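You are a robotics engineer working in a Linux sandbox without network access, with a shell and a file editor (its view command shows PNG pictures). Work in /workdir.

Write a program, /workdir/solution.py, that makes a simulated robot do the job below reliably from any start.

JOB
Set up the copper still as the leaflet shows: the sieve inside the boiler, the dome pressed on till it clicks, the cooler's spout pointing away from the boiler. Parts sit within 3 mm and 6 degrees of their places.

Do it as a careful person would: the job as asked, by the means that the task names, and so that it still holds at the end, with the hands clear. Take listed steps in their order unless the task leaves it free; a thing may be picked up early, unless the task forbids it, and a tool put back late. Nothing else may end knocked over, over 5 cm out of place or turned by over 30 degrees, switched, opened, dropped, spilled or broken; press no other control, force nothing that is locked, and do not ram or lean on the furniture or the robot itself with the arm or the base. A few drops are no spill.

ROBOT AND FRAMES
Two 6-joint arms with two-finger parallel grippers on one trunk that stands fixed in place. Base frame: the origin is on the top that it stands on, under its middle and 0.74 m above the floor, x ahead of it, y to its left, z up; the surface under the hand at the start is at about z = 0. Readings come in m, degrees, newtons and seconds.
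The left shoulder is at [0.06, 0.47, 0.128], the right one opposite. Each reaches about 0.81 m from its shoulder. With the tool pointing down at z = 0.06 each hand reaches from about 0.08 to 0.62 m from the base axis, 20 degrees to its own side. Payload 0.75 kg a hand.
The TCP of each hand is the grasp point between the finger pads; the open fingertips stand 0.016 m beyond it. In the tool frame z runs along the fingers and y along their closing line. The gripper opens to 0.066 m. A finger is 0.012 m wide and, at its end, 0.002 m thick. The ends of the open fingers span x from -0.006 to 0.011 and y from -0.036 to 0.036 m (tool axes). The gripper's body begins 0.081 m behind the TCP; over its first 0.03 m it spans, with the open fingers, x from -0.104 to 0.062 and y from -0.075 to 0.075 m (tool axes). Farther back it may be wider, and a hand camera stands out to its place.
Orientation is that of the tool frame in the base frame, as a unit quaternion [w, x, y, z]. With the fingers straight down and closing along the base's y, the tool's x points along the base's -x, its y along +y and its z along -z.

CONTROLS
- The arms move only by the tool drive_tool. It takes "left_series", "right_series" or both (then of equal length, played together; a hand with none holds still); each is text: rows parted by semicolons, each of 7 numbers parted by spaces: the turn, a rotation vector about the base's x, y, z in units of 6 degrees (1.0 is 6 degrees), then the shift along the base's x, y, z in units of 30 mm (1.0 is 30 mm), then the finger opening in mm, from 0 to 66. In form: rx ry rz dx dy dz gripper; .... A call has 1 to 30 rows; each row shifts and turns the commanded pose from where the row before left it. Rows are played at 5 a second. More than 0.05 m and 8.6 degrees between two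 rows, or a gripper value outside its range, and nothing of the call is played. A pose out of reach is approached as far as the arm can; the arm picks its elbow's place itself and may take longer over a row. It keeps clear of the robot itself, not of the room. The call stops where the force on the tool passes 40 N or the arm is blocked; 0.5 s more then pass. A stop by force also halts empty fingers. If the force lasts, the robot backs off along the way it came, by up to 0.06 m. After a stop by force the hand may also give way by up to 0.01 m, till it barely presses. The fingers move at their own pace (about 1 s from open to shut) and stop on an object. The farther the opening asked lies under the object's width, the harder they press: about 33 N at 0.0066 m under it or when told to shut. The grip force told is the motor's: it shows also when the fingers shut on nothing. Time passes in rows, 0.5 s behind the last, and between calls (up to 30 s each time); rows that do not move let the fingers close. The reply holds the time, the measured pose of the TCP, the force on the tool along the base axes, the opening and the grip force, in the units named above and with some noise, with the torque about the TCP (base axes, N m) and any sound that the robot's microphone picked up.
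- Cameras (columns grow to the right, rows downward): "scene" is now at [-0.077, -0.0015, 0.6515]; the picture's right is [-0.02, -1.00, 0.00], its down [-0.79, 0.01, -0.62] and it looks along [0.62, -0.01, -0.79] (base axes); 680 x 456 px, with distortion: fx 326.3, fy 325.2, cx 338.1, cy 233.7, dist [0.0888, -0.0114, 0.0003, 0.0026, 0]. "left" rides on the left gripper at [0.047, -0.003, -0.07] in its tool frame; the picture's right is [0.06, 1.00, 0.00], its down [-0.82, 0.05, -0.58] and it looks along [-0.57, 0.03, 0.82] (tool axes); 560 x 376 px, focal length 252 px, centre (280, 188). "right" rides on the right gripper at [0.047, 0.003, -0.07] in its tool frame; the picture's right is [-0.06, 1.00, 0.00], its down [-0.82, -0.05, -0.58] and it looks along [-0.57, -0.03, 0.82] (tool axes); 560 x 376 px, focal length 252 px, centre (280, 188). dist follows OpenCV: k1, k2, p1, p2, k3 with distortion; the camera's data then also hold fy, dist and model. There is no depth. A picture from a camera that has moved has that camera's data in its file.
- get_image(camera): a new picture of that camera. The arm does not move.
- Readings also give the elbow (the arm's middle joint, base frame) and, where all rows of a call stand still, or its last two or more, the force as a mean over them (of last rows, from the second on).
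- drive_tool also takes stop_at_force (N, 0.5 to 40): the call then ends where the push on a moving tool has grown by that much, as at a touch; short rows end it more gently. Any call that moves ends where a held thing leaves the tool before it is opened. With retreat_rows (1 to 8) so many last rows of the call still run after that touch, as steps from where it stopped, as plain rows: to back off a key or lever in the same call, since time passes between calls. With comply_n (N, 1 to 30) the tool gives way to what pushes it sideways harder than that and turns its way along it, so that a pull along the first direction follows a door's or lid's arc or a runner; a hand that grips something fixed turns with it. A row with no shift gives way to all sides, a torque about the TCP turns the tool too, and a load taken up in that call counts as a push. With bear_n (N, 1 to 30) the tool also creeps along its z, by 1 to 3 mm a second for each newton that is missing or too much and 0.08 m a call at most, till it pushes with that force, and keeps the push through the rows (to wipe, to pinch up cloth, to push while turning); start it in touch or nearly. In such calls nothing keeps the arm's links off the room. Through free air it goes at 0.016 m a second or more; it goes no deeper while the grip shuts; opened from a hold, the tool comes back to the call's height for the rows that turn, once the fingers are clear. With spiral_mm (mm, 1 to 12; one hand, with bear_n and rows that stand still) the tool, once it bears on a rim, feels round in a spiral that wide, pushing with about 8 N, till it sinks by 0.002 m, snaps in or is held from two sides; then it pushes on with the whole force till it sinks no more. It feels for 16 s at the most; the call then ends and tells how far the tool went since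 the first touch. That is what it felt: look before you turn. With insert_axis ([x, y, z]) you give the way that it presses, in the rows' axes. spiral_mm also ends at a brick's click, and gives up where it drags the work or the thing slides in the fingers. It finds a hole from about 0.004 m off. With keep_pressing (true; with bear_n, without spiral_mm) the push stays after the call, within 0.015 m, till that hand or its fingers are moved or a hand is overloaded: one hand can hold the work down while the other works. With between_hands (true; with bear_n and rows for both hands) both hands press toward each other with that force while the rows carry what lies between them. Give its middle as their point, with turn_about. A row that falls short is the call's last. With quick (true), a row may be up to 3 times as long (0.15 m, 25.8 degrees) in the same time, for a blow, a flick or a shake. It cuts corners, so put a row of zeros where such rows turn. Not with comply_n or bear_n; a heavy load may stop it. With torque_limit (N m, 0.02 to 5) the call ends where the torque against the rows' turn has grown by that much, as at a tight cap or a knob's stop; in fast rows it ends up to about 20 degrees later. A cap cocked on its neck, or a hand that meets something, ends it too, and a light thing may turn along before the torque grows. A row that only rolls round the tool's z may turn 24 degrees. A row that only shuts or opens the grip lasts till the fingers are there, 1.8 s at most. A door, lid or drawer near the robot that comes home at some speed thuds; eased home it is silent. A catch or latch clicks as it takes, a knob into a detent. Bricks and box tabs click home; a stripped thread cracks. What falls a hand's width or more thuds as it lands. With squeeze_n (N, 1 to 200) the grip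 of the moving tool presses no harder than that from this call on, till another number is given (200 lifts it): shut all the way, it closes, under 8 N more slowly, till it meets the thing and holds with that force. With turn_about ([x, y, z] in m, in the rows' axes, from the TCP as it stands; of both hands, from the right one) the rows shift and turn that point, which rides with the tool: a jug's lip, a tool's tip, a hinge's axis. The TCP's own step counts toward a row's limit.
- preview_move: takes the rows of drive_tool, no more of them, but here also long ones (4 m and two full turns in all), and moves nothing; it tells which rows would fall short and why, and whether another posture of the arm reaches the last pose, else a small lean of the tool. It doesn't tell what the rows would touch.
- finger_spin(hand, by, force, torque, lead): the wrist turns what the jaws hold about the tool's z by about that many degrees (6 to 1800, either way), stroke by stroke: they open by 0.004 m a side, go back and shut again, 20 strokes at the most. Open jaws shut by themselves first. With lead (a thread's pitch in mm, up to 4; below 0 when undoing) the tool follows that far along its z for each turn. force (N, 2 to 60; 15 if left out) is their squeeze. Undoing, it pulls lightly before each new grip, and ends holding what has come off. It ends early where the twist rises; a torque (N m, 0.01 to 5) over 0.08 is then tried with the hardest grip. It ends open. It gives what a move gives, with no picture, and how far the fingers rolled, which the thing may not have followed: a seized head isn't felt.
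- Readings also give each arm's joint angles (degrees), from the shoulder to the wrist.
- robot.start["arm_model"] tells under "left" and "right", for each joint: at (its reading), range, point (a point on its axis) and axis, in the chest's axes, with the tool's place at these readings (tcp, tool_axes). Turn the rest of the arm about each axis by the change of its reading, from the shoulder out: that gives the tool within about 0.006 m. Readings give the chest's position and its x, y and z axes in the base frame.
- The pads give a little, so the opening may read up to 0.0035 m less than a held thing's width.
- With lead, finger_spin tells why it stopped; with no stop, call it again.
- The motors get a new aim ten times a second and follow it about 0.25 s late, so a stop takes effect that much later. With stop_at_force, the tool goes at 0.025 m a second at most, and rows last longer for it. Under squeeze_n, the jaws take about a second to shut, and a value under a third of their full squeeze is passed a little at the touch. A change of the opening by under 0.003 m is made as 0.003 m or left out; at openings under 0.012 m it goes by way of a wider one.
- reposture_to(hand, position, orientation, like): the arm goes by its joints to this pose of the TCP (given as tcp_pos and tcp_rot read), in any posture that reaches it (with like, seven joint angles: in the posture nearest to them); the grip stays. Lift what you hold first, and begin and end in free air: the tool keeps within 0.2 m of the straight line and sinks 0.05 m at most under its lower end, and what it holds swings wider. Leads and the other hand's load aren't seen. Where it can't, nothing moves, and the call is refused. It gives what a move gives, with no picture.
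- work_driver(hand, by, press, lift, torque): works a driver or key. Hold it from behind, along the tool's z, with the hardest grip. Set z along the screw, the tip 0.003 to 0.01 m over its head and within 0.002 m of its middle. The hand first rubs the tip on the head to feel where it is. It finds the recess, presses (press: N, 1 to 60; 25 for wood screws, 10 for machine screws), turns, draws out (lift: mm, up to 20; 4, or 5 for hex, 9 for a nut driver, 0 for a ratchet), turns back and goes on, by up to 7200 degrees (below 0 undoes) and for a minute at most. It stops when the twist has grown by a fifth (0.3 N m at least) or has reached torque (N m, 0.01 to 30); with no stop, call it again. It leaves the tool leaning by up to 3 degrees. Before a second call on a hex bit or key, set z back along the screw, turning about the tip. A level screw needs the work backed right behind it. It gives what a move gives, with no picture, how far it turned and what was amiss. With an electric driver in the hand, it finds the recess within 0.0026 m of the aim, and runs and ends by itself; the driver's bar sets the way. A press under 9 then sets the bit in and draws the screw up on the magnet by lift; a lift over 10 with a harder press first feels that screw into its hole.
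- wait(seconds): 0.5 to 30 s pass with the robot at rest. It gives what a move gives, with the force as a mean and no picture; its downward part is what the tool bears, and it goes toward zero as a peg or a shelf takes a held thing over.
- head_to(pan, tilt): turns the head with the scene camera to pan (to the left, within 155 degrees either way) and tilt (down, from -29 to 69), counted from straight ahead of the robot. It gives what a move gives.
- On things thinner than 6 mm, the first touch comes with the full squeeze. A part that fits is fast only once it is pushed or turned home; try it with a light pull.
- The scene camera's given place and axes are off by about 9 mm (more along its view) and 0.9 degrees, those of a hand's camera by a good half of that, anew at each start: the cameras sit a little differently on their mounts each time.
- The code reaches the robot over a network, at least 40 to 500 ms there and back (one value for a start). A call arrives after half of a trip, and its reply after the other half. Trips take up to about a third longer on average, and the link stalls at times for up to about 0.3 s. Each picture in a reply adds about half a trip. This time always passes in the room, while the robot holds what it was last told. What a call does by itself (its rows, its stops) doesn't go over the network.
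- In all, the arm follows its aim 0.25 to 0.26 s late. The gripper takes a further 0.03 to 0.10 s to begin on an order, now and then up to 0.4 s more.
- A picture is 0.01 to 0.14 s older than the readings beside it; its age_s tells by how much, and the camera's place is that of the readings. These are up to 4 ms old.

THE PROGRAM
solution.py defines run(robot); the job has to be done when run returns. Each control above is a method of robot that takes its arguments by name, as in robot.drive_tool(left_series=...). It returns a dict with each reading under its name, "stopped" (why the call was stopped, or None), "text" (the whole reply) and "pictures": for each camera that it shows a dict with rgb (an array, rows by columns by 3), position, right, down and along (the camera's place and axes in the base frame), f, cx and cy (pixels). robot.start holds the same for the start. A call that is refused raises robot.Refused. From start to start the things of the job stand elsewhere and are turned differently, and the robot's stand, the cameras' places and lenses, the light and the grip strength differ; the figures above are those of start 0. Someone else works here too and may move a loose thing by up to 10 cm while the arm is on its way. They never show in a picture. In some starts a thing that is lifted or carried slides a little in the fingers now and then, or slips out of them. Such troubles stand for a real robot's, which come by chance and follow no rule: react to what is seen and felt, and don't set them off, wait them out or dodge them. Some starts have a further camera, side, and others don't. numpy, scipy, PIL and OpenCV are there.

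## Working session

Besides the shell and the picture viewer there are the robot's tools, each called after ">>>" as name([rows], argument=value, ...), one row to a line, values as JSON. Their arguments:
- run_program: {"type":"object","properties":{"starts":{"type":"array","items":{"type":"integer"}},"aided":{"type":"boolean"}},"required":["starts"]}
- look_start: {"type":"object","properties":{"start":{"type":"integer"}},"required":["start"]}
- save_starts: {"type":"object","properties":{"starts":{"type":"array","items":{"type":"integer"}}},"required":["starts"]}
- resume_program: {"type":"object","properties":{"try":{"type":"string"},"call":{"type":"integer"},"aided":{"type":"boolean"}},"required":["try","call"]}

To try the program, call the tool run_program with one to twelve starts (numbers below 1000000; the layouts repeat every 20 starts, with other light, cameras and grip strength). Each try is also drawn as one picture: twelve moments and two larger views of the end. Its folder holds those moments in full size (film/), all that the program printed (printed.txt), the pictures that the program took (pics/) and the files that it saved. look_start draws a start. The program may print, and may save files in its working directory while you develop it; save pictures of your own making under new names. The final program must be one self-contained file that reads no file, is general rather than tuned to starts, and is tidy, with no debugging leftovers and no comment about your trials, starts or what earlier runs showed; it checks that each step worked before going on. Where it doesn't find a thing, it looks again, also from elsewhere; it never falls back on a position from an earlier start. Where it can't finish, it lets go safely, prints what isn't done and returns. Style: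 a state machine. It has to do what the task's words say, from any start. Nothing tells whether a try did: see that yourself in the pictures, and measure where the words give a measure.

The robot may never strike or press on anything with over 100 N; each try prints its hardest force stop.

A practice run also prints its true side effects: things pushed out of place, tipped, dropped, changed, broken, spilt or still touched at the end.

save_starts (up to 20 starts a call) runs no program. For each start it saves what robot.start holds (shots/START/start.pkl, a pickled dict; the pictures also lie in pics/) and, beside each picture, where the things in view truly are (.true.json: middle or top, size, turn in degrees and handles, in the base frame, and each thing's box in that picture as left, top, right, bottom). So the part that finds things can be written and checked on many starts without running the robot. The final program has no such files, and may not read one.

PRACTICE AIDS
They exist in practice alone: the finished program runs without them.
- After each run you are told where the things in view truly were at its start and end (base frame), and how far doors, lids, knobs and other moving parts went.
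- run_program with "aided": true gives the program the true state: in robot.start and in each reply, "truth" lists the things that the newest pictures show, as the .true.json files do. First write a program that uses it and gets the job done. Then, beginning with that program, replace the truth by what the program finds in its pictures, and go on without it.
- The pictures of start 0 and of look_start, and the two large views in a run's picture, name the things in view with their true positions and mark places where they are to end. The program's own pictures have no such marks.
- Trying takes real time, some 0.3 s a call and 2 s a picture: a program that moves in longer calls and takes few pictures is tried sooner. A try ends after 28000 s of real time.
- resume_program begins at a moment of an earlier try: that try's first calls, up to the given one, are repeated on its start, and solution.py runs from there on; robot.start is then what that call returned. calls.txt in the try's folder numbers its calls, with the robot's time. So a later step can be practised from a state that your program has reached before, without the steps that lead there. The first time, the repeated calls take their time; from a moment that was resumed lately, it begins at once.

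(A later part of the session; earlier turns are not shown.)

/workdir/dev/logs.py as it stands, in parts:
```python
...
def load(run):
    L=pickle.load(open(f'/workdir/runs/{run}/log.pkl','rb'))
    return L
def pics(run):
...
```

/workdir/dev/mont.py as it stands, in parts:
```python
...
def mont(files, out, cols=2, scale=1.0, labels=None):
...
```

```bash
cd /workdir && cat dev/xlib.py dev/logs.py dev/mont.py dev/ba.py dev/initposes.py dev/fitfinger.py dev/showba.py dev/ard.py
```

```text
import numpy as np, pickle, time, os, cv2
from scipy.spatial.transform import Rotation as Rot
def q2R(q): return Rot.from_quat([q[1],q[2],q[3],q[0]]).as_matrix()
def R2q(R):
    q=Rot.from_matrix(R).as_quat(); return [q[3],q[0],q[1],q[2]]
DOWN=np.diag([-1.,1,-1])
def Rz(d): return Rot.from_euler('z',d,degrees=True).as_matrix()
def Ry(d): return Rot.from_euler('y',d,degrees=True).as_matrix()
def Rx(d): return Rot.from_euler('x',d,degrees=True).as_matrix()
def toolR(yaw,pitch=0): return Rz(yaw)@Ry(-pitch)@DOWN
class X:
    def __init__(s,robot):
        s.r=robot; s.last=robot.start; s.log=[]; s.n=0
        s.cmd={h:s.pose(h) for h in('left','right')}
        s.grip={h:robot.start[h+'_finger_gap']*1000 for h in('left','right')}
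        s.truth={}
        s.rec('start',{},robot.start)
    def rec(s,name,args,rep):
        s.last=dict(s.last,**rep)
        for t in rep.get('truth',[]) or []:
            if isinstance(t,dict): s.truth[t['name']]=t
        d={k:v for k,v in rep.items() if k!='pictures'}
        d['pictures']={c:dict(p,rgb=cv2.imencode('.png',p['rgb'][:,:,::-1])[1]) for c,p in (rep.get('pictures') or {}).items()}
        s.log.append((name,args,d,{h:(c[0].copy(),c[1].copy()) for h,c in s.cmd.items()}))
    def call(s,name,**a):
        rep=getattr(s.r,name)(**a); s.rec(name,a,rep); return rep
    def save(s): pickle.dump(s.log,open('log.pkl','wb'))
    def pose(s,h): return np.array(s.last[h+'_tcp_pos'],float),q2R(s.last[h+'_tcp_rot'])
    def move(s,h,p=None,R=None,g=None,step=0.04,rstep=8,still=0,**kw):
        p0,R0=s.cmd[h]
        p=p0 if p is None else np.array(p,float); R=R0 if R is None else R
        if g is not None: s.grip[h]=g
        rv=Rot.from_matrix(R@R0.T).as_rotvec(degrees=True); d=p-p0
        n=max(1,int(np.ceil(max(np.linalg.norm(d)/step,np.linalg.norm(rv)/rstep))))
        row=' '.join('%.5f'%v for v in list(rv/n/6)+list(d/n/0.03))+' %.1f'%min(66,s.grip[h])
        rows=[row]*n+['0 0 0 0 0 0 %.1f'%min(66,s.grip[h])]*still
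        s.cmd[h]=(p,R)
        while rows:
            rep=s.call('drive_tool',**{h+'_series':'; '.join(rows[:30])},**kw); rows=rows[30:]
            if rep['stopped']: print('STOP',rep['stopped']); break
        pm,Rm=s.pose(h)
        print('t%.1f'%rep['time'],h,'cmd',p.round(4),'err',((pm-p)*1000).round(1),Rot.from_matrix(Rm@R.T).as_rotvec(degrees=True).round(2),'F',rep[h+'_wrist_force'],'gap',rep[h+'_finger_gap'],'q',rep[h+'_joint angles'])
        return rep
    def pic(s,c): return s.call('get_image',camera=c)
CAMP={'left':np.array([.047,-.003,-.07]),'right':np.array([.047,.003,-.07])}
def look_pose(h,target,dist,yaw,pitch,ang=22):
    R=toolR(yaw,pitch)
    a=np.radians(ang)
    d=R@np.array([-np.sin(a),0,np.cos(a)])
    return np.array(target)-d*dist-R@CAMP[h],R
SH={'left':np.array([.06,.47,.128]),'right':np.array([.06,-.47,.128])}
SG={'left':-1,'right':1}
def fk(h,q):
    q=[q[0],q[1],q[3],q[4],q[5],q[6]] if len(q)==7 else q
    s=SG[h]
    R=Rz(s*q[0])@Ry(q[1]); e=SH[h]+R@[.05955,0,.3]
    R=R@Ry(q[2]-90); w=e+R@[.3,0,0]
    R=R@Rx(s*q[3])@Ry(q[4])@Rx(s*q[5]); t=w+R@[.19974,0,0]
    return t,R@np.array([[0,0,1],[0,1,0],[-1,0,0.]]),e,w
def az(h,p): return np.degrees(np.arctan2(p[1]-SH[h][1],p[0]-SH[h][0]))
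MT=np.array([[0,0,1],[0,1,0],[-1,0,0.]])
def ik(h,p,R):
    s=SG[h]; w=np.array(p)-.19974*R[:,2]-SH[h]
    a=np.degrees(np.arctan2(w[1],w[0])); r=np.hypot(w[0],w[1]); d=np.linalg.norm(w); L=np.hypot(.05955,.3)
    if d>0.595 or d<0.2 or r<0.1: return None
    up=np.degrees(np.arctan2(r,w[2])-np.arccos((L*L+d*d-.09)/(2*L*d)))
    fo=np.degrees(np.arctan2(r,w[2])+np.arccos((.09+d*d-L*L)/(.6*d)))
    q1=up-11.227; q2=fo-q1
    e=Rot.from_matrix((Rz(a)@Ry(fo-90)).T@R@MT.T).as_euler('XYX',degrees=True)
    if e[1]<15 or e[1]>120 or abs(e[0])>100 or abs(e[2])>168: return None
    return np.array([s*a,q1,q2,s*e[0],e[1],s*e[2]])
def jmove(x,h,q,still=1):
    p0,R0=x.cmd[h]; q0=ik(h,p0,R0)
    if q0 is None: q0=np.delete(x.last[h+'_joint angles'],2)
    for n in range(1,200):
        P=[(p0,R0)]+[fk(h,q0+(q-q0)*k/n)[:2] for k in range(1,n+1)]
        D=[(Rot.from_matrix(b[1]@a[1].T).as_rotvec(degrees=True),b[0]-a[0]) for a,b in zip(P,P[1:])]
        if max(np.linalg.norm(d[0]) for d in D)<8 and max(np.linalg.norm(d[1]) for d in D)<.04: break
    g=min(66,x.grip[h])
    rows=[' '.join('%.5f'%v for v in list(d[0]/6)+list(d[1]/.03))+' %.1f'%g for d in D]+['0 0 0 0 0 0 %.1f'%g]*still
    x.cmd[h]=P[-1]
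    while rows:
        rep=x.call('drive_tool',**{h+'_series':'; '.join(rows[:30])}); rows=rows[30:]
        if rep['stopped'] or 'out of reach' in rep['text']:
            print([l for l in rep['text'].split('\n') if 'stopped' in l or 'reach' in l]); x.cmd[h]=x.pose(h); break
import pickle,cv2,numpy as np
def load(run):
    L=pickle.load(open(f'/workdir/runs/{run}/log.pkl','rb'))
    return L
def pics(run):
    out=[];last={}
    for k,(n,a,d,c) in enumerate(load(run)):
        last=dict(last,**{x:y for x,y in d.items() if x!='pictures'})
        for cam,p in d['pictures'].items():
            p=dict(p); p['bgr']=cv2.imdecode(p['rgb'],1); p['rgb']=p['bgr'][:,:,::-1].copy(); p['cam']=cam; p['tag']=a.get('tag'); p['k']=k; p['rd']=last
            out.append(p)
    return out
import sys, cv2, numpy as np
def mont(files, out, cols=2, scale=1.0, labels=None):
    ims=[cv2.imread(f) if isinstance(f,str) else f for f in files]
    ims=[cv2.resize(i,None,fx=scale,fy=scale,interpolation=cv2.INTER_CUBIC if scale>1 else cv2.INTER_AREA) for i in ims]
    h=max(i.shape[0] for i in ims); w=max(i.shape[1] for i in ims)
    rows=(len(ims)+cols-1)//cols
    M=np.zeros((rows*h,cols*w,3),np.uint8)
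    for k,i in enumerate(ims):
        i=i.copy()
        lab = labels[k] if labels else (files[k][-34:] if isinstance(files[k],str) else str(k))
        cv2.putText(i,lab,(3,12),0,0.4,(0,0,0),3);cv2.putText(i,lab,(3,12),0,0.4,(0,255,255),1)
        M[k//cols*h:k//cols*h+i.shape[0],k%cols*w:k%cols*w+i.shape[1]]=i
    cv2.imwrite(out,M)
if __name__=='__main__':
    mont(sys.argv[4:],sys.argv[1],int(sys.argv[2]),float(sys.argv[3]))
from shp import *
import glob,time
from multiprocessing import Pool
cv2.setNumThreads(1)
np.set_printoptions(precision=2,suppress=True,linewidth=170)
FIX={('thermometer','r'),('thermometer','h'),('thermometer','sr'),('burner','r2'),('burner','h3'),('sieve','r'),('sieve','f0'),('boiler','nr'),('base','di'),('cooler','lr'),('cooler','lz'),('base','top'),('boiler','top'),('dome','top'),('cooler','top'),('trivet','top'),('burner','top'),('sieve','top'),('thermometer','top'),('stand','top'),('rest','h0'),('pipe','l0')}
KEYS=[(n,k) for n in PAR if n!='finger' for k in PAR[n] if (n,k) not in FIX]
F=[make('finger',None,s) for s in(1,-1)]
def fingers(tool,gap): return {'a':(F[0],tool@pose((0,gap/2,0))),'b':(F[1],tool@pose((0,-gap/2,0)))}
def derivs():
    S={n:make(n) for n in PAR if n!='finger'}; DS=[]
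    for n,k in KEYS:
        s=make(n,dict(PAR[n],**{k:PAR[n][k]+1e-5}))
        if s.edges.shape!=S[n].edges.shape or s.rounds.shape!=S[n].rounds.shape: print('topo',n,k); s=S[n]
        e=(s.edges-S[n].edges)/1e-5; r=(s.rounds-S[n].rounds)/1e-5
        DS.append((np.vstack([e[:,:3],r[:,:3],r[:,:3]]),np.r_[np.zeros(len(e)),r[:,6],r[:,6]]))
    return S,DS
def work(args):
    run,reach,sig=args
    S,DS=derivs()
    D=pickle.load(open(f'/workdir/tmp/ba_{run}.pkl','rb')); W=D['W']; names=list(W); P=pics(run); D.setdefault('W0',dict(W)); D.setdefault('I',{h:np.zeros(4) for h in HANDS})
    nk=len(KEYS); n=nk+3*len(names)+8; H=np.zeros((n,n)); g=np.zeros(n); ws=[]; D['H']={}
    for C in D['C']:
        i,cam=C[:2]; p=P[i]; h=p['cam']; pic=Picture(p); gap=p['rd'][h+'_finger_gap']
        if p['tag'] in('finger','small') and not ALL: continue
        I=D['I'][h]; pic.focal=pic.focal+I[0]; pic.centre=pic.centre+I[1:3]; pic.distortion=np.array([I[3]*.01,0,0,0,0])
        fn=lambda c:{**{n:(S[n],W[n]) for n in W},**fingers(c@inverse(D['M'][h]),gap)}
        sd=np.array([.007]*3+[2.5*DEG]*3)
        if COARSE: cam,_=coarse(pic,cam,fn(cam),names,sd*.5)
        cam,line,r,w,_=fine(pic,cam,fn,names,sd,(5,reach) if COARSE else (reach,)); C[1]=cam
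        if len(line)<30: C[3]=0; continue
        off,w=pic.steps(line,reach); pred=dot(pic.project(cam,line.point)-line.pixel,line.normal); o,w=choose(off,w,pred,sig); r=o-pred
        C[3]=w.mean(); ws.append(w.mean())
        J=np.zeros((len(line),n))
        for b,nm in enumerate(names):
            m=np.flatnonzero(line.body==b)
            if not len(m): continue
            pl=line.pull[m]@W[nm][:3,:3]; pt=carry(inverse(W[nm]),line.point[m]); num=line.number[m]
            A=np.vstack([S[nm].edges[:,:3],S[nm].rounds[:,:3],S[nm].rounds[:,:3]])[num]; po=dot(pl,unit(pt-A))
            for j,(n2,k) in enumerate(KEYS):
                if n2==nm: J[m,j]=dot(pl,DS[j][0][num])+po*DS[j][1][num]
            J[m,nk+3*b:nk+3*b+2]=line.pull[m,:2]*MM; J[m,nk+3*b+2]=np.cross(line.point[m]-W[nm][:3,3],line.pull[m])[:,2]*DEG
        j=n-8+4*HANDS.index(h); xy=(line.pixel-pic.centre)/pic.focal
        J[:,j]=dot(xy,line.normal); J[:,j+1:j+3]=line.normal; J[:,j+3]=J[:,j]*dot(xy,xy)*pic.focal[0]*.01
        Jc=cam_jac(line,cam); Hcc=Jc.T@(Jc*w[:,None])+np.diag(1/sd**2); Hc=J.T@(Jc*w[:,None]); K=Hc@np.linalg.inv(Hcc); D['H'][i]=Hcc
        H+=J.T@(J*w[:,None])-K@Hc.T; g+=J.T@(w*r)-K@(Jc.T@(w*r))
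    for b,nm in enumerate(names):
        e=between(D['W0'][nm],W[nm]); j=nk+3*b+np.arange(3); k=3 if nm in('cooler','pipe') else 100; H[j,j]+=k; g[j]-=k*e[[0,1,5]]/[MM,MM,DEG]
    j=n-8+np.arange(8); H[j,j]+=KI; g[j]-=KI*np.r_[D['I']['left'],D['I']['right']]
    return D,H,g,np.mean(ws)
ALL='all' in sys.argv; COARSE='coarse' in sys.argv; KI=0.1 if 'intr' in sys.argv else 1e8
runs=[os.path.basename(f)[3:-4] for f in sorted(glob.glob('/workdir/tmp/ba_*.pkl'))]
for reach,sig in eval(sys.argv[1]):
    with Pool(2) as pool: R=pool.map(work,[(r,reach,sig) for r in runs],1)
    nk=len(KEYS); H=np.eye(nk)*10; g=np.zeros(nk)
    for D,Hr,gr,_ in R:
        K=Hr[:nk,nk:]@np.linalg.inv(Hr[nk:,nk:]); H+=Hr[:nk,:nk]-K@Hr[nk:,:nk]; g+=gr[:nk]-K@gr[nk:]
    d=np.linalg.solve(H,g)*(0 if 'noshape' in sys.argv else 1)
    for (n,k),v in zip(KEYS,d): PAR[n][k]+=float(np.clip(1.5*v,-2,2))
    for run,(D,Hr,gr,_) in zip(runs,R):
        e=1.5*np.linalg.solve(Hr[nk:,nk:],gr[nk:]-Hr[nk:,:nk]@d)
        for b,nm in enumerate(D['W']): D['W'][nm]=nudged(D['W'][nm],np.array([e[3*b]*MM,e[3*b+1]*MM,0,0,0,e[3*b+2]*DEG]))
        D['I']['left']+=e[-8:-4]/(1 if KI<1 else 1.5); D['I']['right']+=e[-4:]/(1 if KI<1 else 1.5)
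        pickle.dump(D,open(f'/workdir/tmp/ba_{run}.pkl','wb'))
    json.dump(PAR,open('/workdir/dev/par.json','w'))
    print(reach,sig,np.array([r[3] for r in R]),np.abs(d).max(),KEYS[np.abs(d).argmax()],flush=True)
for n in PAR: print(n,' '.join(f'{k}={v:.2f}' for k,v in PAR[n].items()))
if KI<1:
    for D,*_ in R: print(D['I'])
from shp import *
import glob,time
cv2.setNumThreads(1)
S={n:make(n) for n in PAR if n!='finger'}; F=[make('finger',None,s) for s in(1,-1)]
def fingers(tool,gap): return {'a':(F[0],tool@pose((0,gap/2,0))),'b':(F[1],tool@pose((0,-gap/2,0)))}
for run in sys.argv[1:]:
    P=pics(run); L=load(run); W={}
    for n,a,d,c in L:
        for t in d.get('truth',[]):
            if t['name'] in NAMES: W[NAMES[t['name']]]=true_pose(t)
    if run=='004_start1': del W['trivet']
    if run=='004_start21': W['sieve'][:2,3]=.15,.269
    M={}
    sdm=np.array([.005]*3+[.35*DEG]*3)
    for h in HANDS:
        Q=[p for p in P if p['cam']==h and p['tag']=='finger'][:4] or [p for p in P if p['cam']==h][1:3]
        cam,_=coarse(Picture(Q[0]),mount(h),fingers(np.eye(4),.066),'ab',sdm)
        Hs=np.diag(1/sdm**2); g=np.zeros(6)
        for p in Q:
            cam,line,r,w,H=fine(Picture(p),cam,lambda c:fingers(np.eye(4),p['rd'][h+'_finger_gap']),'ab',sdm,(8,4,3))
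            Hs=Hs+H; g+=H@between(mount(h),cam)
        M[h]=nudged(mount(h),np.linalg.solve(Hs,g))
    out=[]; t=time.time()
    for i,p in enumerate(P):
        h=p['cam']
        if h=='scene': continue
        pic=Picture(p); gap=p['rd'][h+'_finger_gap']
        cam=pic.told@inverse(mount(h))@M[h]
        fn=lambda c:{**{n:(S[n],W[n]) for n in W},**fingers(c@inverse(M[h]),gap)}
        sd=np.array([.007]*3+[2.5*DEG]*3)
        cam,sc=coarse(pic,cam,fn(cam),list(W),sd)
        cam,sc=coarse(pic,cam,fn(cam),list(W),sd*.6)
        cam,line,r,w,H=fine(pic,cam,fn,list(W),sd)
        out.append([i,cam,sc,w.mean() if len(w) else 0])
    print(run,time.time()-t,len(out),np.round(np.percentile([o[2] for o in out],[0,10,50,90]),2),np.round(np.percentile([o[3] for o in out],[0,10,50,90]),2))
    pickle.dump(dict(W=W,M=M,C=out),open(f'/workdir/tmp/ba_{run}.pkl','wb'))
from shp import *
from mont import mont
np.set_printoptions(precision=2,suppress=True,linewidth=150)
import glob
G=[]
for r in sorted(glob.glob('/workdir/runs/005*')):
    P=pics(os.path.basename(r))
    for h in HANDS:
        G.append([h,mount(h),[(Picture(p),p['rd'][h+'_finger_gap']) for p in P if p['tag']=='finger' and p['cam']==h][:4]])
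sd=np.array([.003]*3+[.4*DEG]*3)
def bod(gap,F): return {'a':(F[0],pose((0,gap/2,0))),'b':(F[1],pose((0,-gap/2,0)))}
par=PAR['finger']; keys=[k for k in par if k!='top']
for it in range(7):
    F=[make('finger',par,s) for s in(1,-1)]
    FD=[[make('finger',dict(par,**{k:par[k]+1e-4}),s) for s in(1,-1)] for k in keys]
    n=len(keys)+6*len(G); H=np.zeros((n,n)); g=np.zeros(n); H[:len(keys),:len(keys)]=np.eye(len(keys))*.01; ims=[]; rs=[]
    for j,(h,cam,L) in enumerate(G):
        if it<2: cam,sc=coarse(L[0][0],cam,bod(L[0][1],F),'ab',sd); G[j][1]=cam
        idx=np.r_[np.arange(len(keys)),len(keys)+6*j+np.arange(6)]
        for pic,gap in L:
            B=bod(gap,F); line=trace(pic,cam,B,'ab'); off,w=pic.steps(line,[25,15,8,4,3,3,3][it]); o,ww=choose(off,w,np.zeros(len(line)),[20,10,5,2,1,1,1][it])
            Js=np.zeros((len(line),len(keys)))
            for b,nm in enumerate('ab'):
                eye=carry(inverse(B[nm][1]),cam[:3,3]); n0,p0=F[b].outline(eye)[:2]; m=line.body==b
                for k in range(len(keys)):
                    Js[m,k]=dot(FD[k][b].edges[line.number[m],:3]-F[b].edges[line.number[m],:3],line.pull[m])/1e-4
            J=np.c_[Js,cam_jac(line,cam)]
            H[np.ix_(idx,idx)]+=J.T@(J*ww[:,None]); g[idx]+=J.T@(ww*o); rs.append(np.sqrt((ww*o*o).sum()/ww.sum()))
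            if j==1: ims.append(draw(pic,line,o,ww))
        i6=idx[-6:]; H[i6,i6]+=1/sd**2; g[i6]-=between(mount(h),cam)/sd**2
    d=np.linalg.solve(H,g)
    for k,v in zip(keys,d): par[k]+=v
    for j in range(len(G)): G[j][1]=nudged(G[j][1],d[len(keys)+6*j:][:6])
    print(it,np.mean(rs),{k:round(float(v),2) for k,v in par.items()})
E=np.array([between(mount(h),cam)*([1000]*3+[1/DEG]*3) for h,cam,L in G]); print(E,E.mean(0),E.std(0))
mont([ims[0],ims[3]],'/workdir/tmp/m.png',2,0.8)
json.dump(PAR,open('/workdir/dev/par.json','w'))
pickle.dump([g[:2] for g in G],open('/workdir/tmp/mounts.pkl','wb'))
from shp import *
from mont import mont
S={n:make(n) for n in PAR if n!='finger'}; F=[make('finger',None,s) for s in(1,-1)]
def fingers(tool,gap): return {'a':(F[0],tool@pose((0,gap/2,0))),'b':(F[1],tool@pose((0,-gap/2,0)))}
ims=[];lab=[];cache={}
for a in sys.argv[1:]:
    a=a.split(':'); run=a[0]
    if run not in cache: cache[run]=pics(run)
    D=pickle.load(open(f'/workdir/tmp/ba_{run}.pkl','rb')); i,cam=D['C'][int(a[1])][:2]; p=cache[run][i]; h=p['cam']; pic=Picture(p); W=D['W']
    B={**{n:(S[n],W[n]) for n in W},**fingers(cam@inverse(D['M'][h]),p['rd'][h+'_finger_gap'])}
    line=trace(pic,cam,B,list(W)); off,w=pic.steps(line,3); o,ww=choose(off,w,np.zeros(len(line)),1)
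    if len(a)>2:
        u=line.pixel[line.body==list(W).index(a[2])]; c=(u.min(0)+u.max(0))/2; r=(u.max(0)-u.min(0)).max()/2+5; s=max(2,int(240/r))
        im=cv2.copyMakeBorder(draw(pic,line,o,ww,s),240,240,240,240,0); x,y=(c*s).astype(int); im=im[y:y+480,x:x+480]
    else: im=draw(pic,line,o,ww)
    ims.append(im); lab.append(':'.join(a))
mont(ims,'/workdir/tmp/m.png',4 if len(a)>2 else 2,1 if len(a)>2 else .85,lab)
from armfit import *
from xlib import SH
A=pickle.load(open('/workdir/tmp/arm.pkl','rb'))
U=np.array([MM]*3+[DEG]*3)
def jac(h,q):
    T=FK(h,q); return np.array([between(T,FK(h,q+e*1e-3))/1e-3/U for e in np.eye(6)]).T
def grav(h,q):
    def V(q):
        t,R,e,w=fk(h,q); return 9.81*(0.8*(SH[h][2]*.3+e[2]*.7)+0.75*(e[2]*.4+w[2]*.6)+0.85*(t+R@[-.015,0,-.11])[2])
    return np.array([-(V(q+e*1e-3)-V(q))/1e-3/DEG for e in np.eye(6)])
def feats(h,d,prev):
    q=d['qm']; J=jac(h,q); g=grav(h,q); T=d['told']; t,R,e,w=fk(h,q); F={}
    for j in range(6):
        F[f'off{j}']=J[:,j]
        if j: F[f'grav{j}']=J[:,j]*g[j]; 
        if j>2: F[f'sg{j}']=J[:,j]*np.tanh(g[j]/.05)
        F[f'dir{j}']=J[:,j]*np.tanh((q[j]-prev['qm'][j])/.5)
        F[f'err{j}']=J[:,j]*np.clip(d['qc'][j]-q[j],-2,2)
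        F[f'gain{j}']=J[:,j]*(q[j]-[50,0,80,0,90,0][j])*DEG
        F[f'sin{j}']=J[:,j]*np.sin(q[j]*DEG); F[f'cos{j}']=J[:,j]*np.cos(q[j]*DEG)
        F[f'sinn{j}']=J[:,j]*np.sin(2*q[j]*DEG); F[f'coss{j}']=J[:,j]*np.cos(2*q[j]*DEG)
        F[f'base{j}']=lever(t-SH[h])[:,j]*U[j]/U
        F[f'tool{j}']=np.r_[R[:,j],0,0,0] if j<3 else np.r_[0,0,0,R[:,j-3]]
    F['l1']=np.r_[unit(e-SH[h]),0,0,0]; F['l2']=np.r_[unit(w-e),0,0,0]
    return F,J
DATA=[]
for (run,h),v in A.items():
    X=[];Y=[];C=[];Js=[]
    for k,d in enumerate(v):
        if k==0: continue
        F,J=feats(h,d,v[k-1]); X.append(np.array(list(F.values())).T); Y.append(between(d['told'],d['true'])/U); C.append(np.linalg.inv(d['H']*np.outer(U,U))); Js.append(J)
    DATA.append([np.array(a) for a in(X,Y,C,Js)]+[[d['tag'] for d in v[1:]]])
N=list(F); n=len(N)
var=np.array([4. if k.startswith('off') else .1 for k in N]); mu=np.zeros(n); jv=np.full(6,.01); cs=2.
for it in range(300):
    M=[];V=[];JV=[];CS=[];RES=[]
    for X,Y,C,Js,tags in DATA:
        S=cs*C+np.einsum('nij,j,nkj->nik',Js,jv,Js); Wi=np.linalg.inv(S)
        XW=np.einsum('nia,nij->naj',X,Wi); H=(XW@X).sum(0)+np.diag(1/var); P=np.linalg.inv(H); m=P@(np.einsum('naj,nj->a',XW,Y)+mu/var)
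        M.append(m); V.append(np.diag(P)); r=Y-X@m; RES.append(r)
        Rr=r[:,:,None]*r[:,None]+X@P@X.transpose(0,2,1); Q=Wi@Rr@Wi
        JV.append([np.einsum('nij,nik,nkj->j',Js,Q,Js),np.einsum('nij,nik,nkj->j',Js,Wi,Js)]); CS.append([(Q*C).sum(),(Wi*C).sum()])
    M=np.array(M); V=np.array(V); mu=M.mean(0)*[k[:2] in('gr','sg','di','to','er') for k in N]; var=np.maximum(((M-mu)**2).mean(0)/np.maximum(1-V.mean(0)/var,1e-9),1e-6)
    JV=np.sum(JV,0); jv*=JV[0]/JV[1]; CS=np.sum(CS,0); cs*=CS[0]/CS[1]
print(' | '.join(f'{k} {m:.2f}+-{np.sqrt(v):.2f}' for k,m,v in zip(N,mu,var) if abs(m)>.015 or v>.02**2))
print('joint noise',np.sqrt(jv),'meas scale',np.sqrt(cs),'res rms',np.vstack(RES).std(0),'meas sd',np.sqrt(cs*np.median(np.vstack([np.diagonal(d[2],axis1=1,axis2=2) for d in DATA]),0)))
for k in ('off','grav','dir'): print([a for a in N if a.startswith(k)]); print(M[:,[a.startswith(k) for a in N]].T)
```

```bash
cd /workdir && ls shots/0 shots/0/pics pics start0/pics && cat shots/0/pics/*scene.true.json | head -c 6000; echo; ls runs/005_start3 runs/005_start3/pics | head -30
```

```text
pics:

shots/0:
pics
start.pkl

shots/0/pics:
000_left.json
000_left.png
000_left.true.json
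000_right.json
000_right.png
000_right.true.json
000_scene.json
000_scene.png
000_scene.true.json

start0/pics:
000_left.json
000_left.png
000_right.json
000_right.png
000_scene.json
000_scene.png
{"time_s": 0.0, "things": [{"name": "still base", "centre": [0.29, 0.017, 0.035], "size": [0.27, 0.13, 0.07], "yaw": -54.0, "tilt": 0, "foot_top_z": [0.0, 0.07], "box": [266, 238, 397, 347]}, {"name": "spirit burner", "centre": [0.398, 0.233, 0.018], "size": [0.046, 0.046, 0.035], "yaw": 116.0, "tilt": 0, "foot_top_z": [0.0, 0.035], "box": [234, 241, 255, 260]}, {"name": "iron trivet", "centre": [0.582, 0.311, 0.025], "size": [0.082, 0.082, 0.05], "yaw": 33.0, "tilt": 0, "foot_top_z": [0.0, 0.05], "box": [207, 177, 236, 211]}, {"name": "copper boiler", "centre": [0.522, 0.112, 0.038], "size": [0.1, 0.1, 0.076], "yaw": -120.0, "tilt": 0, "foot_top_z": [0.0, 0.076], "box": [277, 188, 315, 225]}, {"name": "herb sieve", "centre": [0.435, 0.335, 0.024], "size": [0.04, 0.04, 0.047], "yaw": -170.0, "tilt": 0, "foot_top_z": [0.0, 0.047], "box": [196, 228, 214, 247]}, {"name": "copper cooler", "centre": [0.156, -0.269, 0.042], "size": [0.087, 0.058, 0.084], "yaw": 142.0, "tilt": 0, "foot_top_z": [0.0, 0.084], "box": [466, 310, 512, 364]}, {"name": "swan neck pipe", "centre": [0.421, -0.296, 0.065], "size": [0.168, 0.013, 0.101], "yaw": -85.0, "tilt": 0, "foot_top_z": [0.014, 0.115], "box": [430, 209, 499, 233]}, {"name": "still thermometer", "centre": [0.515, -0.272, 0.014], "size": [0.03, 0.03, 0.028], "yaw": 155.0, "tilt": 0, "foot_top_z": [0.0, 0.028], "box": [435, 202, 448, 213]}, {"name": "copper dome", "centre": [0.508, -0.094, 0.03], "size": [0.058, 0.058, 0.06], "yaw": 38.0, "tilt": 0, "foot_top_z": [0.0, 0.06], "box": [363, 198, 385, 222]}, {"name": "small wooden stand", "centre":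 [0.319, -0.261, 0.014], "size": [0.05, 0.05, 0.028], "yaw": -90.0, "tilt": 0, "foot_top_z": [0.0, 0.028], "box": [440, 263, 469, 285]}, {"name": "pipe rest", "centre": [0.421, -0.296, 0.037], "size": [0.205, 0.06, 0.073], "yaw": -85.0, "tilt": 0, "foot_top_z": [0.0, 0.073], "box": [414, 220, 505, 253]}, {"name": "leaflet", "centre": [0.673, -0.24, 0.133], "size": [0.42, 0.193, 0.265], "yaw": -92.0, "tilt": 0, "foot_top_z": [0.0, 0.265], "box": [348, 70, 527, 196]}]}
runs/005_start3:
calls.txt
film
film.png
log.pkl
pics
printed.txt
solution.py

runs/005_start3/pics:
000_left.json
000_left.png
000_right.json
000_right.png
000_scene.json
000_scene.png
006_scene.json
006_scene.png
009_left.json
009_left.png
012_left.json
012_left.png
014_left.json
014_left.png
016_left.json
016_left.png
019_left.json
019_left.png
021_left.json
021_left.png
```

View /workdir/start0/pics/000_scene.png

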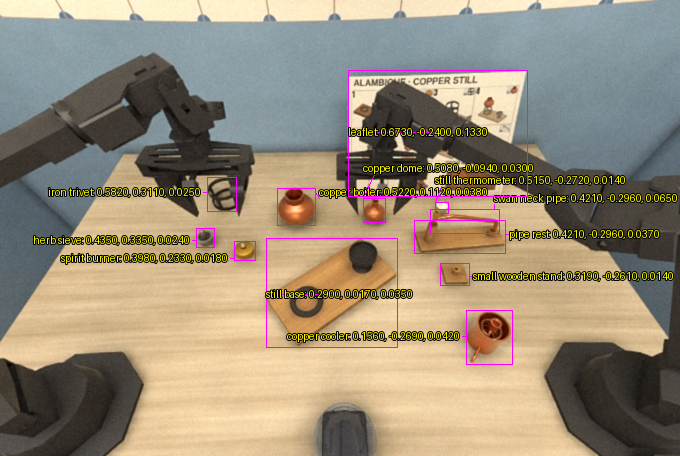

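```bash
cd /workdir && cat > dev/lay.py <<'E'
import json,glob,numpy as np
NAMES={'still base':'base','spirit burner':'burner','iron trivet':'trivet','copper boiler':'boiler','herb sieve':'sieve','copper dome':'dome','copper cooler':'cooler','swan neck pipe':'pipe','still thermometer':'thermometer','small wooden stand':'stand','pipe rest':'rest','leaflet':'leaflet'}
def layout(s):
    T={}
    for f in glob.glob(f'/workdir/shots/{s}/pics/*.true.json'):
        for t in json.load(open(f))['things']: T[NAMES.get(t['name'],t['name'])]=t
    return T
if __name__=='__main__':
    for s in range(20):
        T=layout(s)
        print(s,' '.join(f"{n[:4]}({T[n]['centre'][0]*100:.0f},{T[n]['centre'][1]*100:.0f}"+(f",{T[n]['yaw']:.0f}" if n in('base','pipe','leaflet','cooler') else '')+')' for n in list(NAMES.values())+[k for k in T if k not in NAMES.values()] if n in T and n!='rest'))
E
python dev/lay.py; python - <<'E'
import pickle
d=pickle.load(open('/workdir/shots/0/start.pkl','rb'))
print(d.keys()); print(d['text'][:1500]); print({k:(v if k!='rgb' else v.shape) for k,v in d['pictures']['scene'].items()})
E
```

```text
0 base(29,2,-54) burn(40,23) triv(58,31) boil(52,11) siev(44,34) dome(51,-9) cool(16,-27,142) pipe(42,-30,-85) ther(52,-27) stan(32,-26) leaf(67,-24,-92)
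1 base(39,16,-91) burn(23,14) triv(23,55) boil(57,33) siev(15,27) dome(19,-16) cool(14,2,-150) pipe(40,-13,-90) ther(32,-25) stan(32,-16) leaf(60,-17,-84)
2 base(37,2,-90) burn(38,22) triv(45,38) boil(56,13) siev(32,33) dome(20,2) cool(26,-39,-105) pipe(48,-27,-83) ther(47,2) stan(32,-26)
3 base(37,8,-90) burn(22,9) triv(17,29) boil(50,10) siev(38,44) dome(25,-12) cool(23,-36,-59) pipe(41,-20,-100) ther(24,-1) stan(32,-21) leaf(62,-18,-87)
4 base(38,10,-13) burn(12,5) triv(34,28) boil(52,27) siev(15,31) dome(18,-7) cool(28,-43,-105) pipe(36,-15,-94) ther(20,-40) stan(27,-26) leaf(56,-34,-94)
5 base(50,22,23) burn(47,56) triv(28,55) boil(23,21) siev(24,31) dome(42,-27) cool(14,-10,77) pipe(43,-4,-97) ther(52,-0) stan(32,-16) leaf(65,-15,-90)
6 base(35,11,4) burn(49,32) triv(48,41) boil(25,45) siev(36,34) dome(31,-5) cool(17,-21,144) pipe(41,-17,-88) ther(23,-2) stan(32,-16) leaf(62,-21,-98)
7 base(30,7,154) burn(22,38) triv(43,38) boil(27,27) siev(12,29) dome(19,-31) cool(20,-11,95) pipe(36,-22,-91) ther(44,-22) stan(27,-21) leaf(60,-13,-91)
8 base(39,7,-83) burn(21,10) triv(24,21) boil(53,39) siev(33,28) dome(22,-17) cool(32,-37,18) pipe(44,-20,-88) ther(27,-25) stan(32,-21) leaf(65,-18,-98)
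9 base(30,-1,-171) burn(26,28) triv(43,44) boil(42,23) siev(51,2) dome(24,13) cool(22,-34,-55) pipe(43,-27,-100) ther(33,-45) stan(32,-26) leaf(60,-30,-89)
10 base(17,-4,97) burn(55,18) triv(27,36) boil(34,8) siev(39,40) dome(18,-25) cool(30,-51,-161) pipe(38,-30,-79) ther(34,-13) stan(27,-31) leaf(59,-26,-83)
11 base(37,13,171) burn(37,28) triv(47,39) boil(60,34) siev(22,32) dome(22,-27) cool(22,-18,-170) pipe(43,-18,-113) ther(34,-2) stan(32,-16) leaf(65,-6,-86)
12 base(21,7,176) burn(27,25) triv(49,32) boil(43,16) siev(22,-7) dome(36,-9) cool(28,-59,-86) pipe(45,-38,-109) ther(26,-32) stan(32,-36) leaf(64,-28,-86)
13 base(20,9,-91) burn(33,15) triv(20,32) boil(45,35) siev(42,14) dome(32,2) cool(8,-28,21) pipe(32,-15,-90) ther(25,-9) stan(22,-16) leaf(57,-14,-90)
14 base(24,-8,170) burn(44,-0) triv(51,25) boil(46,10) siev(21,31) dome(20,-23) cool(18,-32,91) pipe(39,-33,-77) ther(45,-18) stan(27,-31) leaf(63,-19,-91)
15 base(37,2,-90) burn(29,31) triv(47,32) boil(21,14) siev(53,12) dome(20,2) cool(13,-29,142) pipe(41,-26,-87) ther(29,-19) stan(32,-26) leaf(62,-34,-97)
16 base(27,14,81) burn(50,7) triv(37,41) boil(50,25) siev(8,29) dome(12,-12) cool(28,-43,19) pipe(40,-22,-70) ther(21,-24) stan(27,-26) leaf(58,-24,-89)
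17 base(24,0,28) burn(18,22) triv(40,28) boil(60,15) siev(40,18) dome(26,-20) cool(26,-42,41) pipe(38,-24,-85) ther(20,-17) stan(27,-31) leaf(55,-33,-91)
18 base(30,17,-82) burn(43,2) triv(39,55) boil(53,27) siev(34,42) dome(33,-8) cool(33,-25,-7) pipe(43,-13,-93) ther(50,-10) stan(32,-16)
19 base(41,2,-91) burn(26,3) triv(32,38) boil(45,25) siev(17,12) dome(16,-3) cool(20,-37,143) pipe(42,-30,-72) ther(26,-24) stan(32,-26) leaf(64,-15,-98)
dict_keys(['stopped', 'text', 'time', 'left_tcp_pos', 'left_tcp_rot', 'left_wrist_force', 'left_torque', 'left_finger_gap', 'left_finger_force', 'left_joint angles', 'left_elbow', 'right_tcp_pos', 'right_tcp_rot', 'right_wrist_force', 'right_torque', 'right_finger_gap', 'right_finger_force', 'right_joint angles', 'right_elbow', 'chest position', 'chest axes', 'head pan, tilt', 'pictures', 'arm_model'])
time: 0.0
left_tcp_pos: [0.2946, 0.1965, 0.2733]
left_tcp_rot: [-0.007, 0.003, 1.0, 0.008]
left_wrist_force: [0.2, 0.1, -0.1]
left_torque: [-0.03, -0.02, 0.0]
left_finger_gap: 0.066
left_finger_force: 0.2
left_joint angles: [49.4, 1.7, 0.0, 79.3, 0.0, 100.2, 49.1]
left_elbow: [0.1049, 0.4178, 0.4261]
right_tcp_pos: [0.3441, -0.0697, 0.2141]
right_tcp_rot: [-0.008, -0.005, 1.0, -0.01]
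right_wrist_force: [-1.1, -0.5, -0.7]
right_torque: [0.0, -0.05, 0.0]
right_finger_gap: 0.066
right_finger_force: 0.0
right_joint angles: [54.6, 29.8, 0.0, 49.7, 0.1, 102.0, 53.9]
right_elbow: [0.176, -0.3059, 0.3589]
chest position: [0.0, -0.0001, 0.1281]
chest axes: [[1.0, -0.0002, 0.0], [0.0002, 1.0, 0.0], [0.0, 0.0, 1.0]]
head pan, tilt: [-1.1, 51.9]
{'position': array([-0.077 , -0.0015,  0.6515]), 'right': array([-0.0188, -0.9998,  0.    ]), 'down': array([-0.7873,  0.0148, -0.6164]), 'along': array([ 0.6163, -0.0116, -0.7874]), 'f': 326.3, 'cx': 338.1, 'cy': 233.7, 'fy': 325.2, 'dist': array([ 0.0888, -0.0114,  0.0003,  0.0026,  0.    ]), 'model': 'radial', 'age_s': 0.025, 'rgb': (456, 680, 3)}
```

```bash
cd /workdir/dev && python - <<'E'
from logs import *
from mont import mont
P=pics('004_start21')
print(len(P))
mont([p['bgr'] for p in P],'/workdir/tmp/m.png',8,0.35,[f"{i}{p['cam'][0]}" for i,p in enumerate(P)])
E
```

```text
56
```

View /workdir/tmp/m.png

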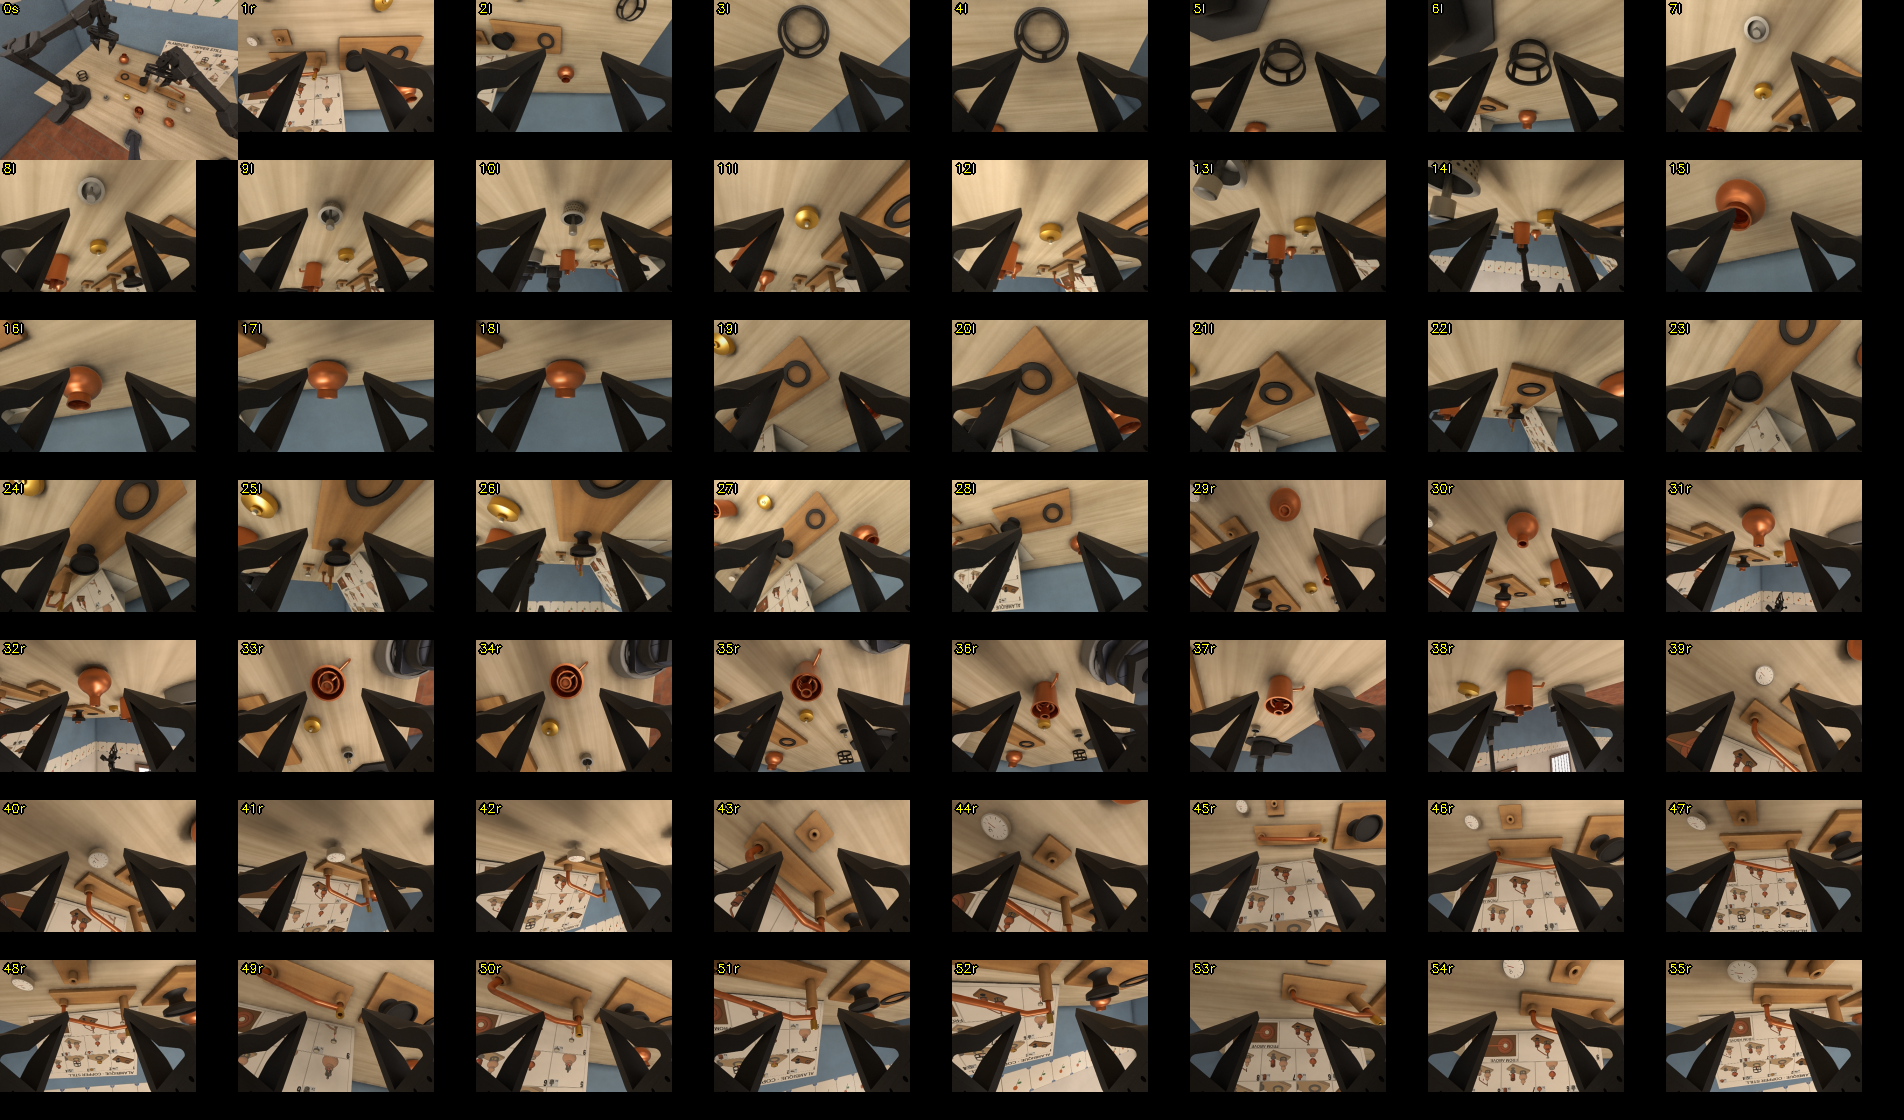

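```bash
cd /workdir/dev && python - <<'E'
from logs import *
from mont import mont
P=pics('004_start21')
def crop(i,x,y,r):
    im=P[i]['bgr']; im=cv2.copyMakeBorder(im,r,r,r,r,0)[y:y+2*r,x:x+2*r]
    return cv2.rotate(cv2.resize(im,(400,400),interpolation=cv2.INTER_CUBIC),cv2.ROTATE_180)
mont([crop(33,255,115,75),crop(35,265,120,80),crop(38,300,150,80),crop(32,270,135,70),crop(14,70,80,90),crop(7,258,82,50),crop(42,282,146,40),crop(51,320,150,70),crop(15,215,130,85),crop(24,240,230,60),crop(26,300,185,60),crop(44,290,155,60)],'/workdir/tmp/m.png',4,1)
E
```

```text
(no output)
```

View /workdir/tmp/m.png

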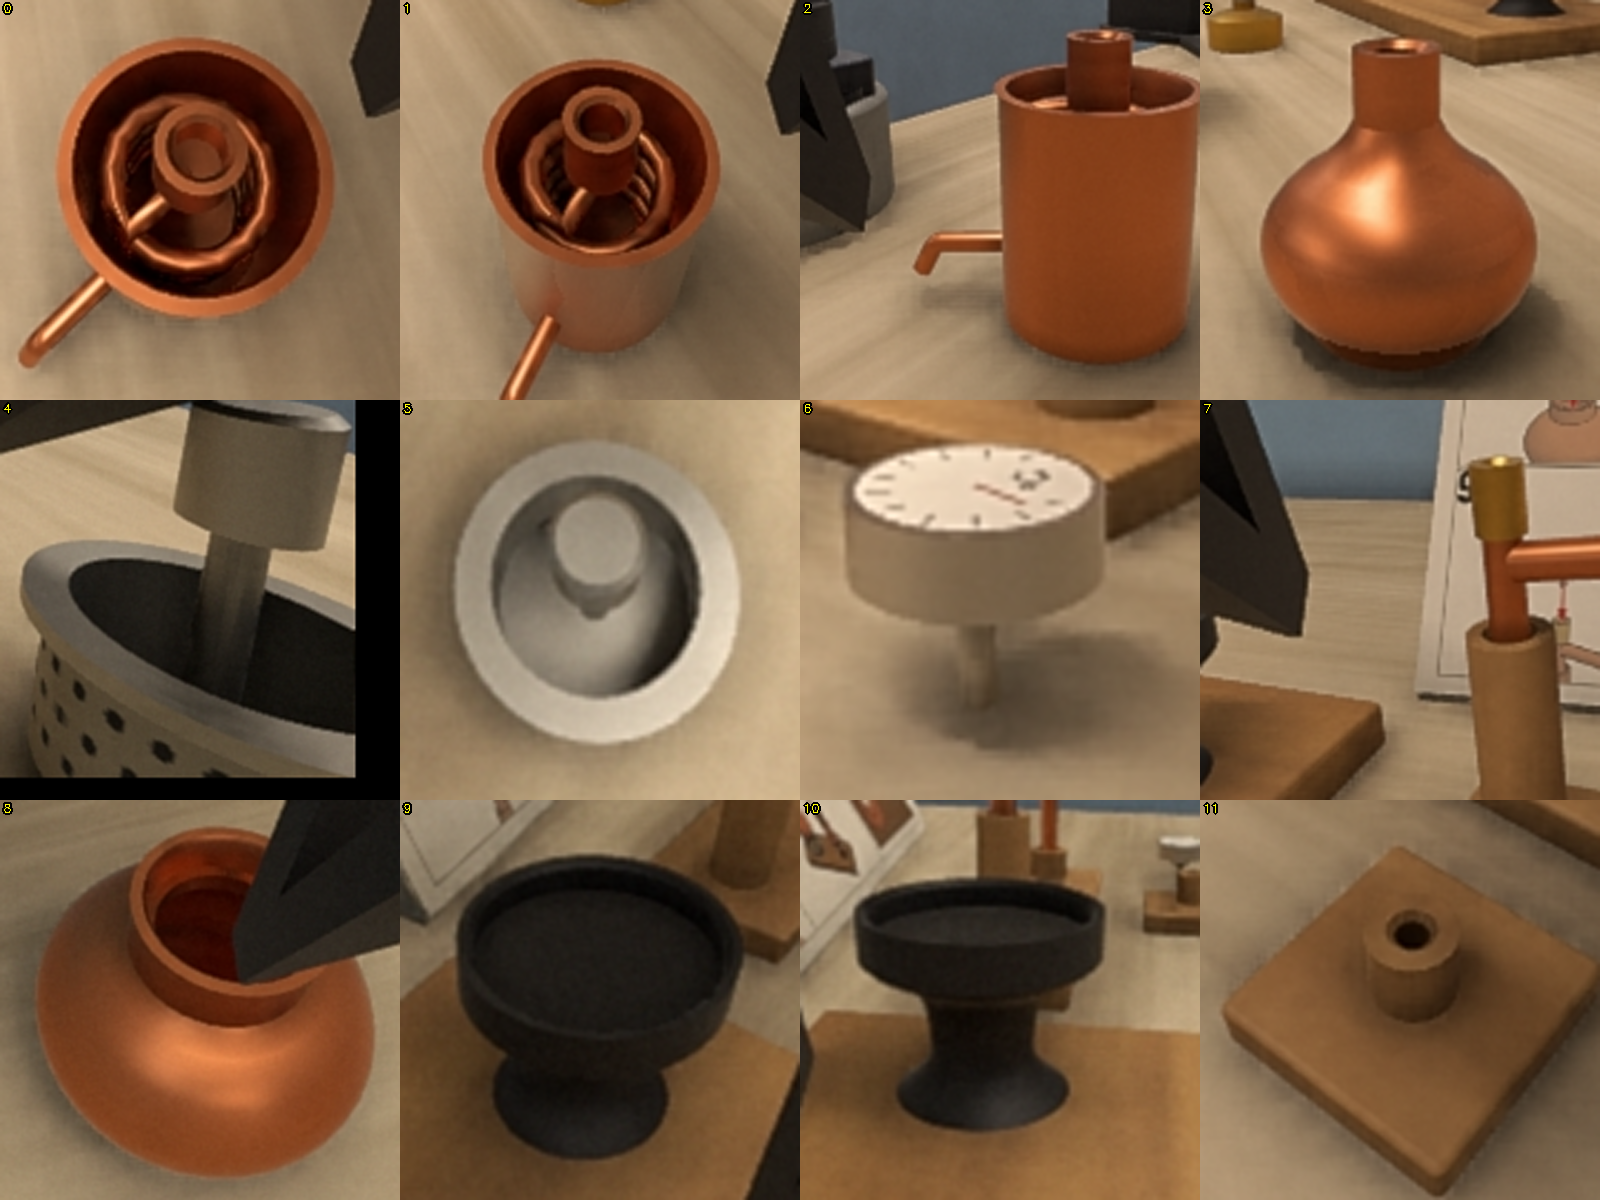

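```bash
cd /workdir/dev
python - <<'E'
from logs import *
from mont import mont
P=pics('004_start21'); Q=pics('005_start3'); R=pics('005_start7')
S=[p for p in Q if p['cam']=='scene']; print([(p['k'],p['rd']['head pan, tilt'],p['position']) for p in S])
S2=[p for p in R if p['cam']=='scene']
mont([P[0]['bgr']]+[p['bgr'] for p in S[:4]]+[S2[0]['bgr']],'/workdir/tmp/m.png',3,1)
E
```

```text
[(0, [4.1, 54.6], array([-0.0803,  0.0057,  0.6477])), (5, [4.1, 54.6], array([-0.0803,  0.0057,  0.6477])), (228, [20.0, 54.9], array([-0.0853,  0.0272,  0.6472])), (230, [-19.9, 54.9], array([-0.0853, -0.0271,  0.6472])), (232, [0.0, 62.0], array([-0.0897,  0.    ,  0.638 ]))]
```

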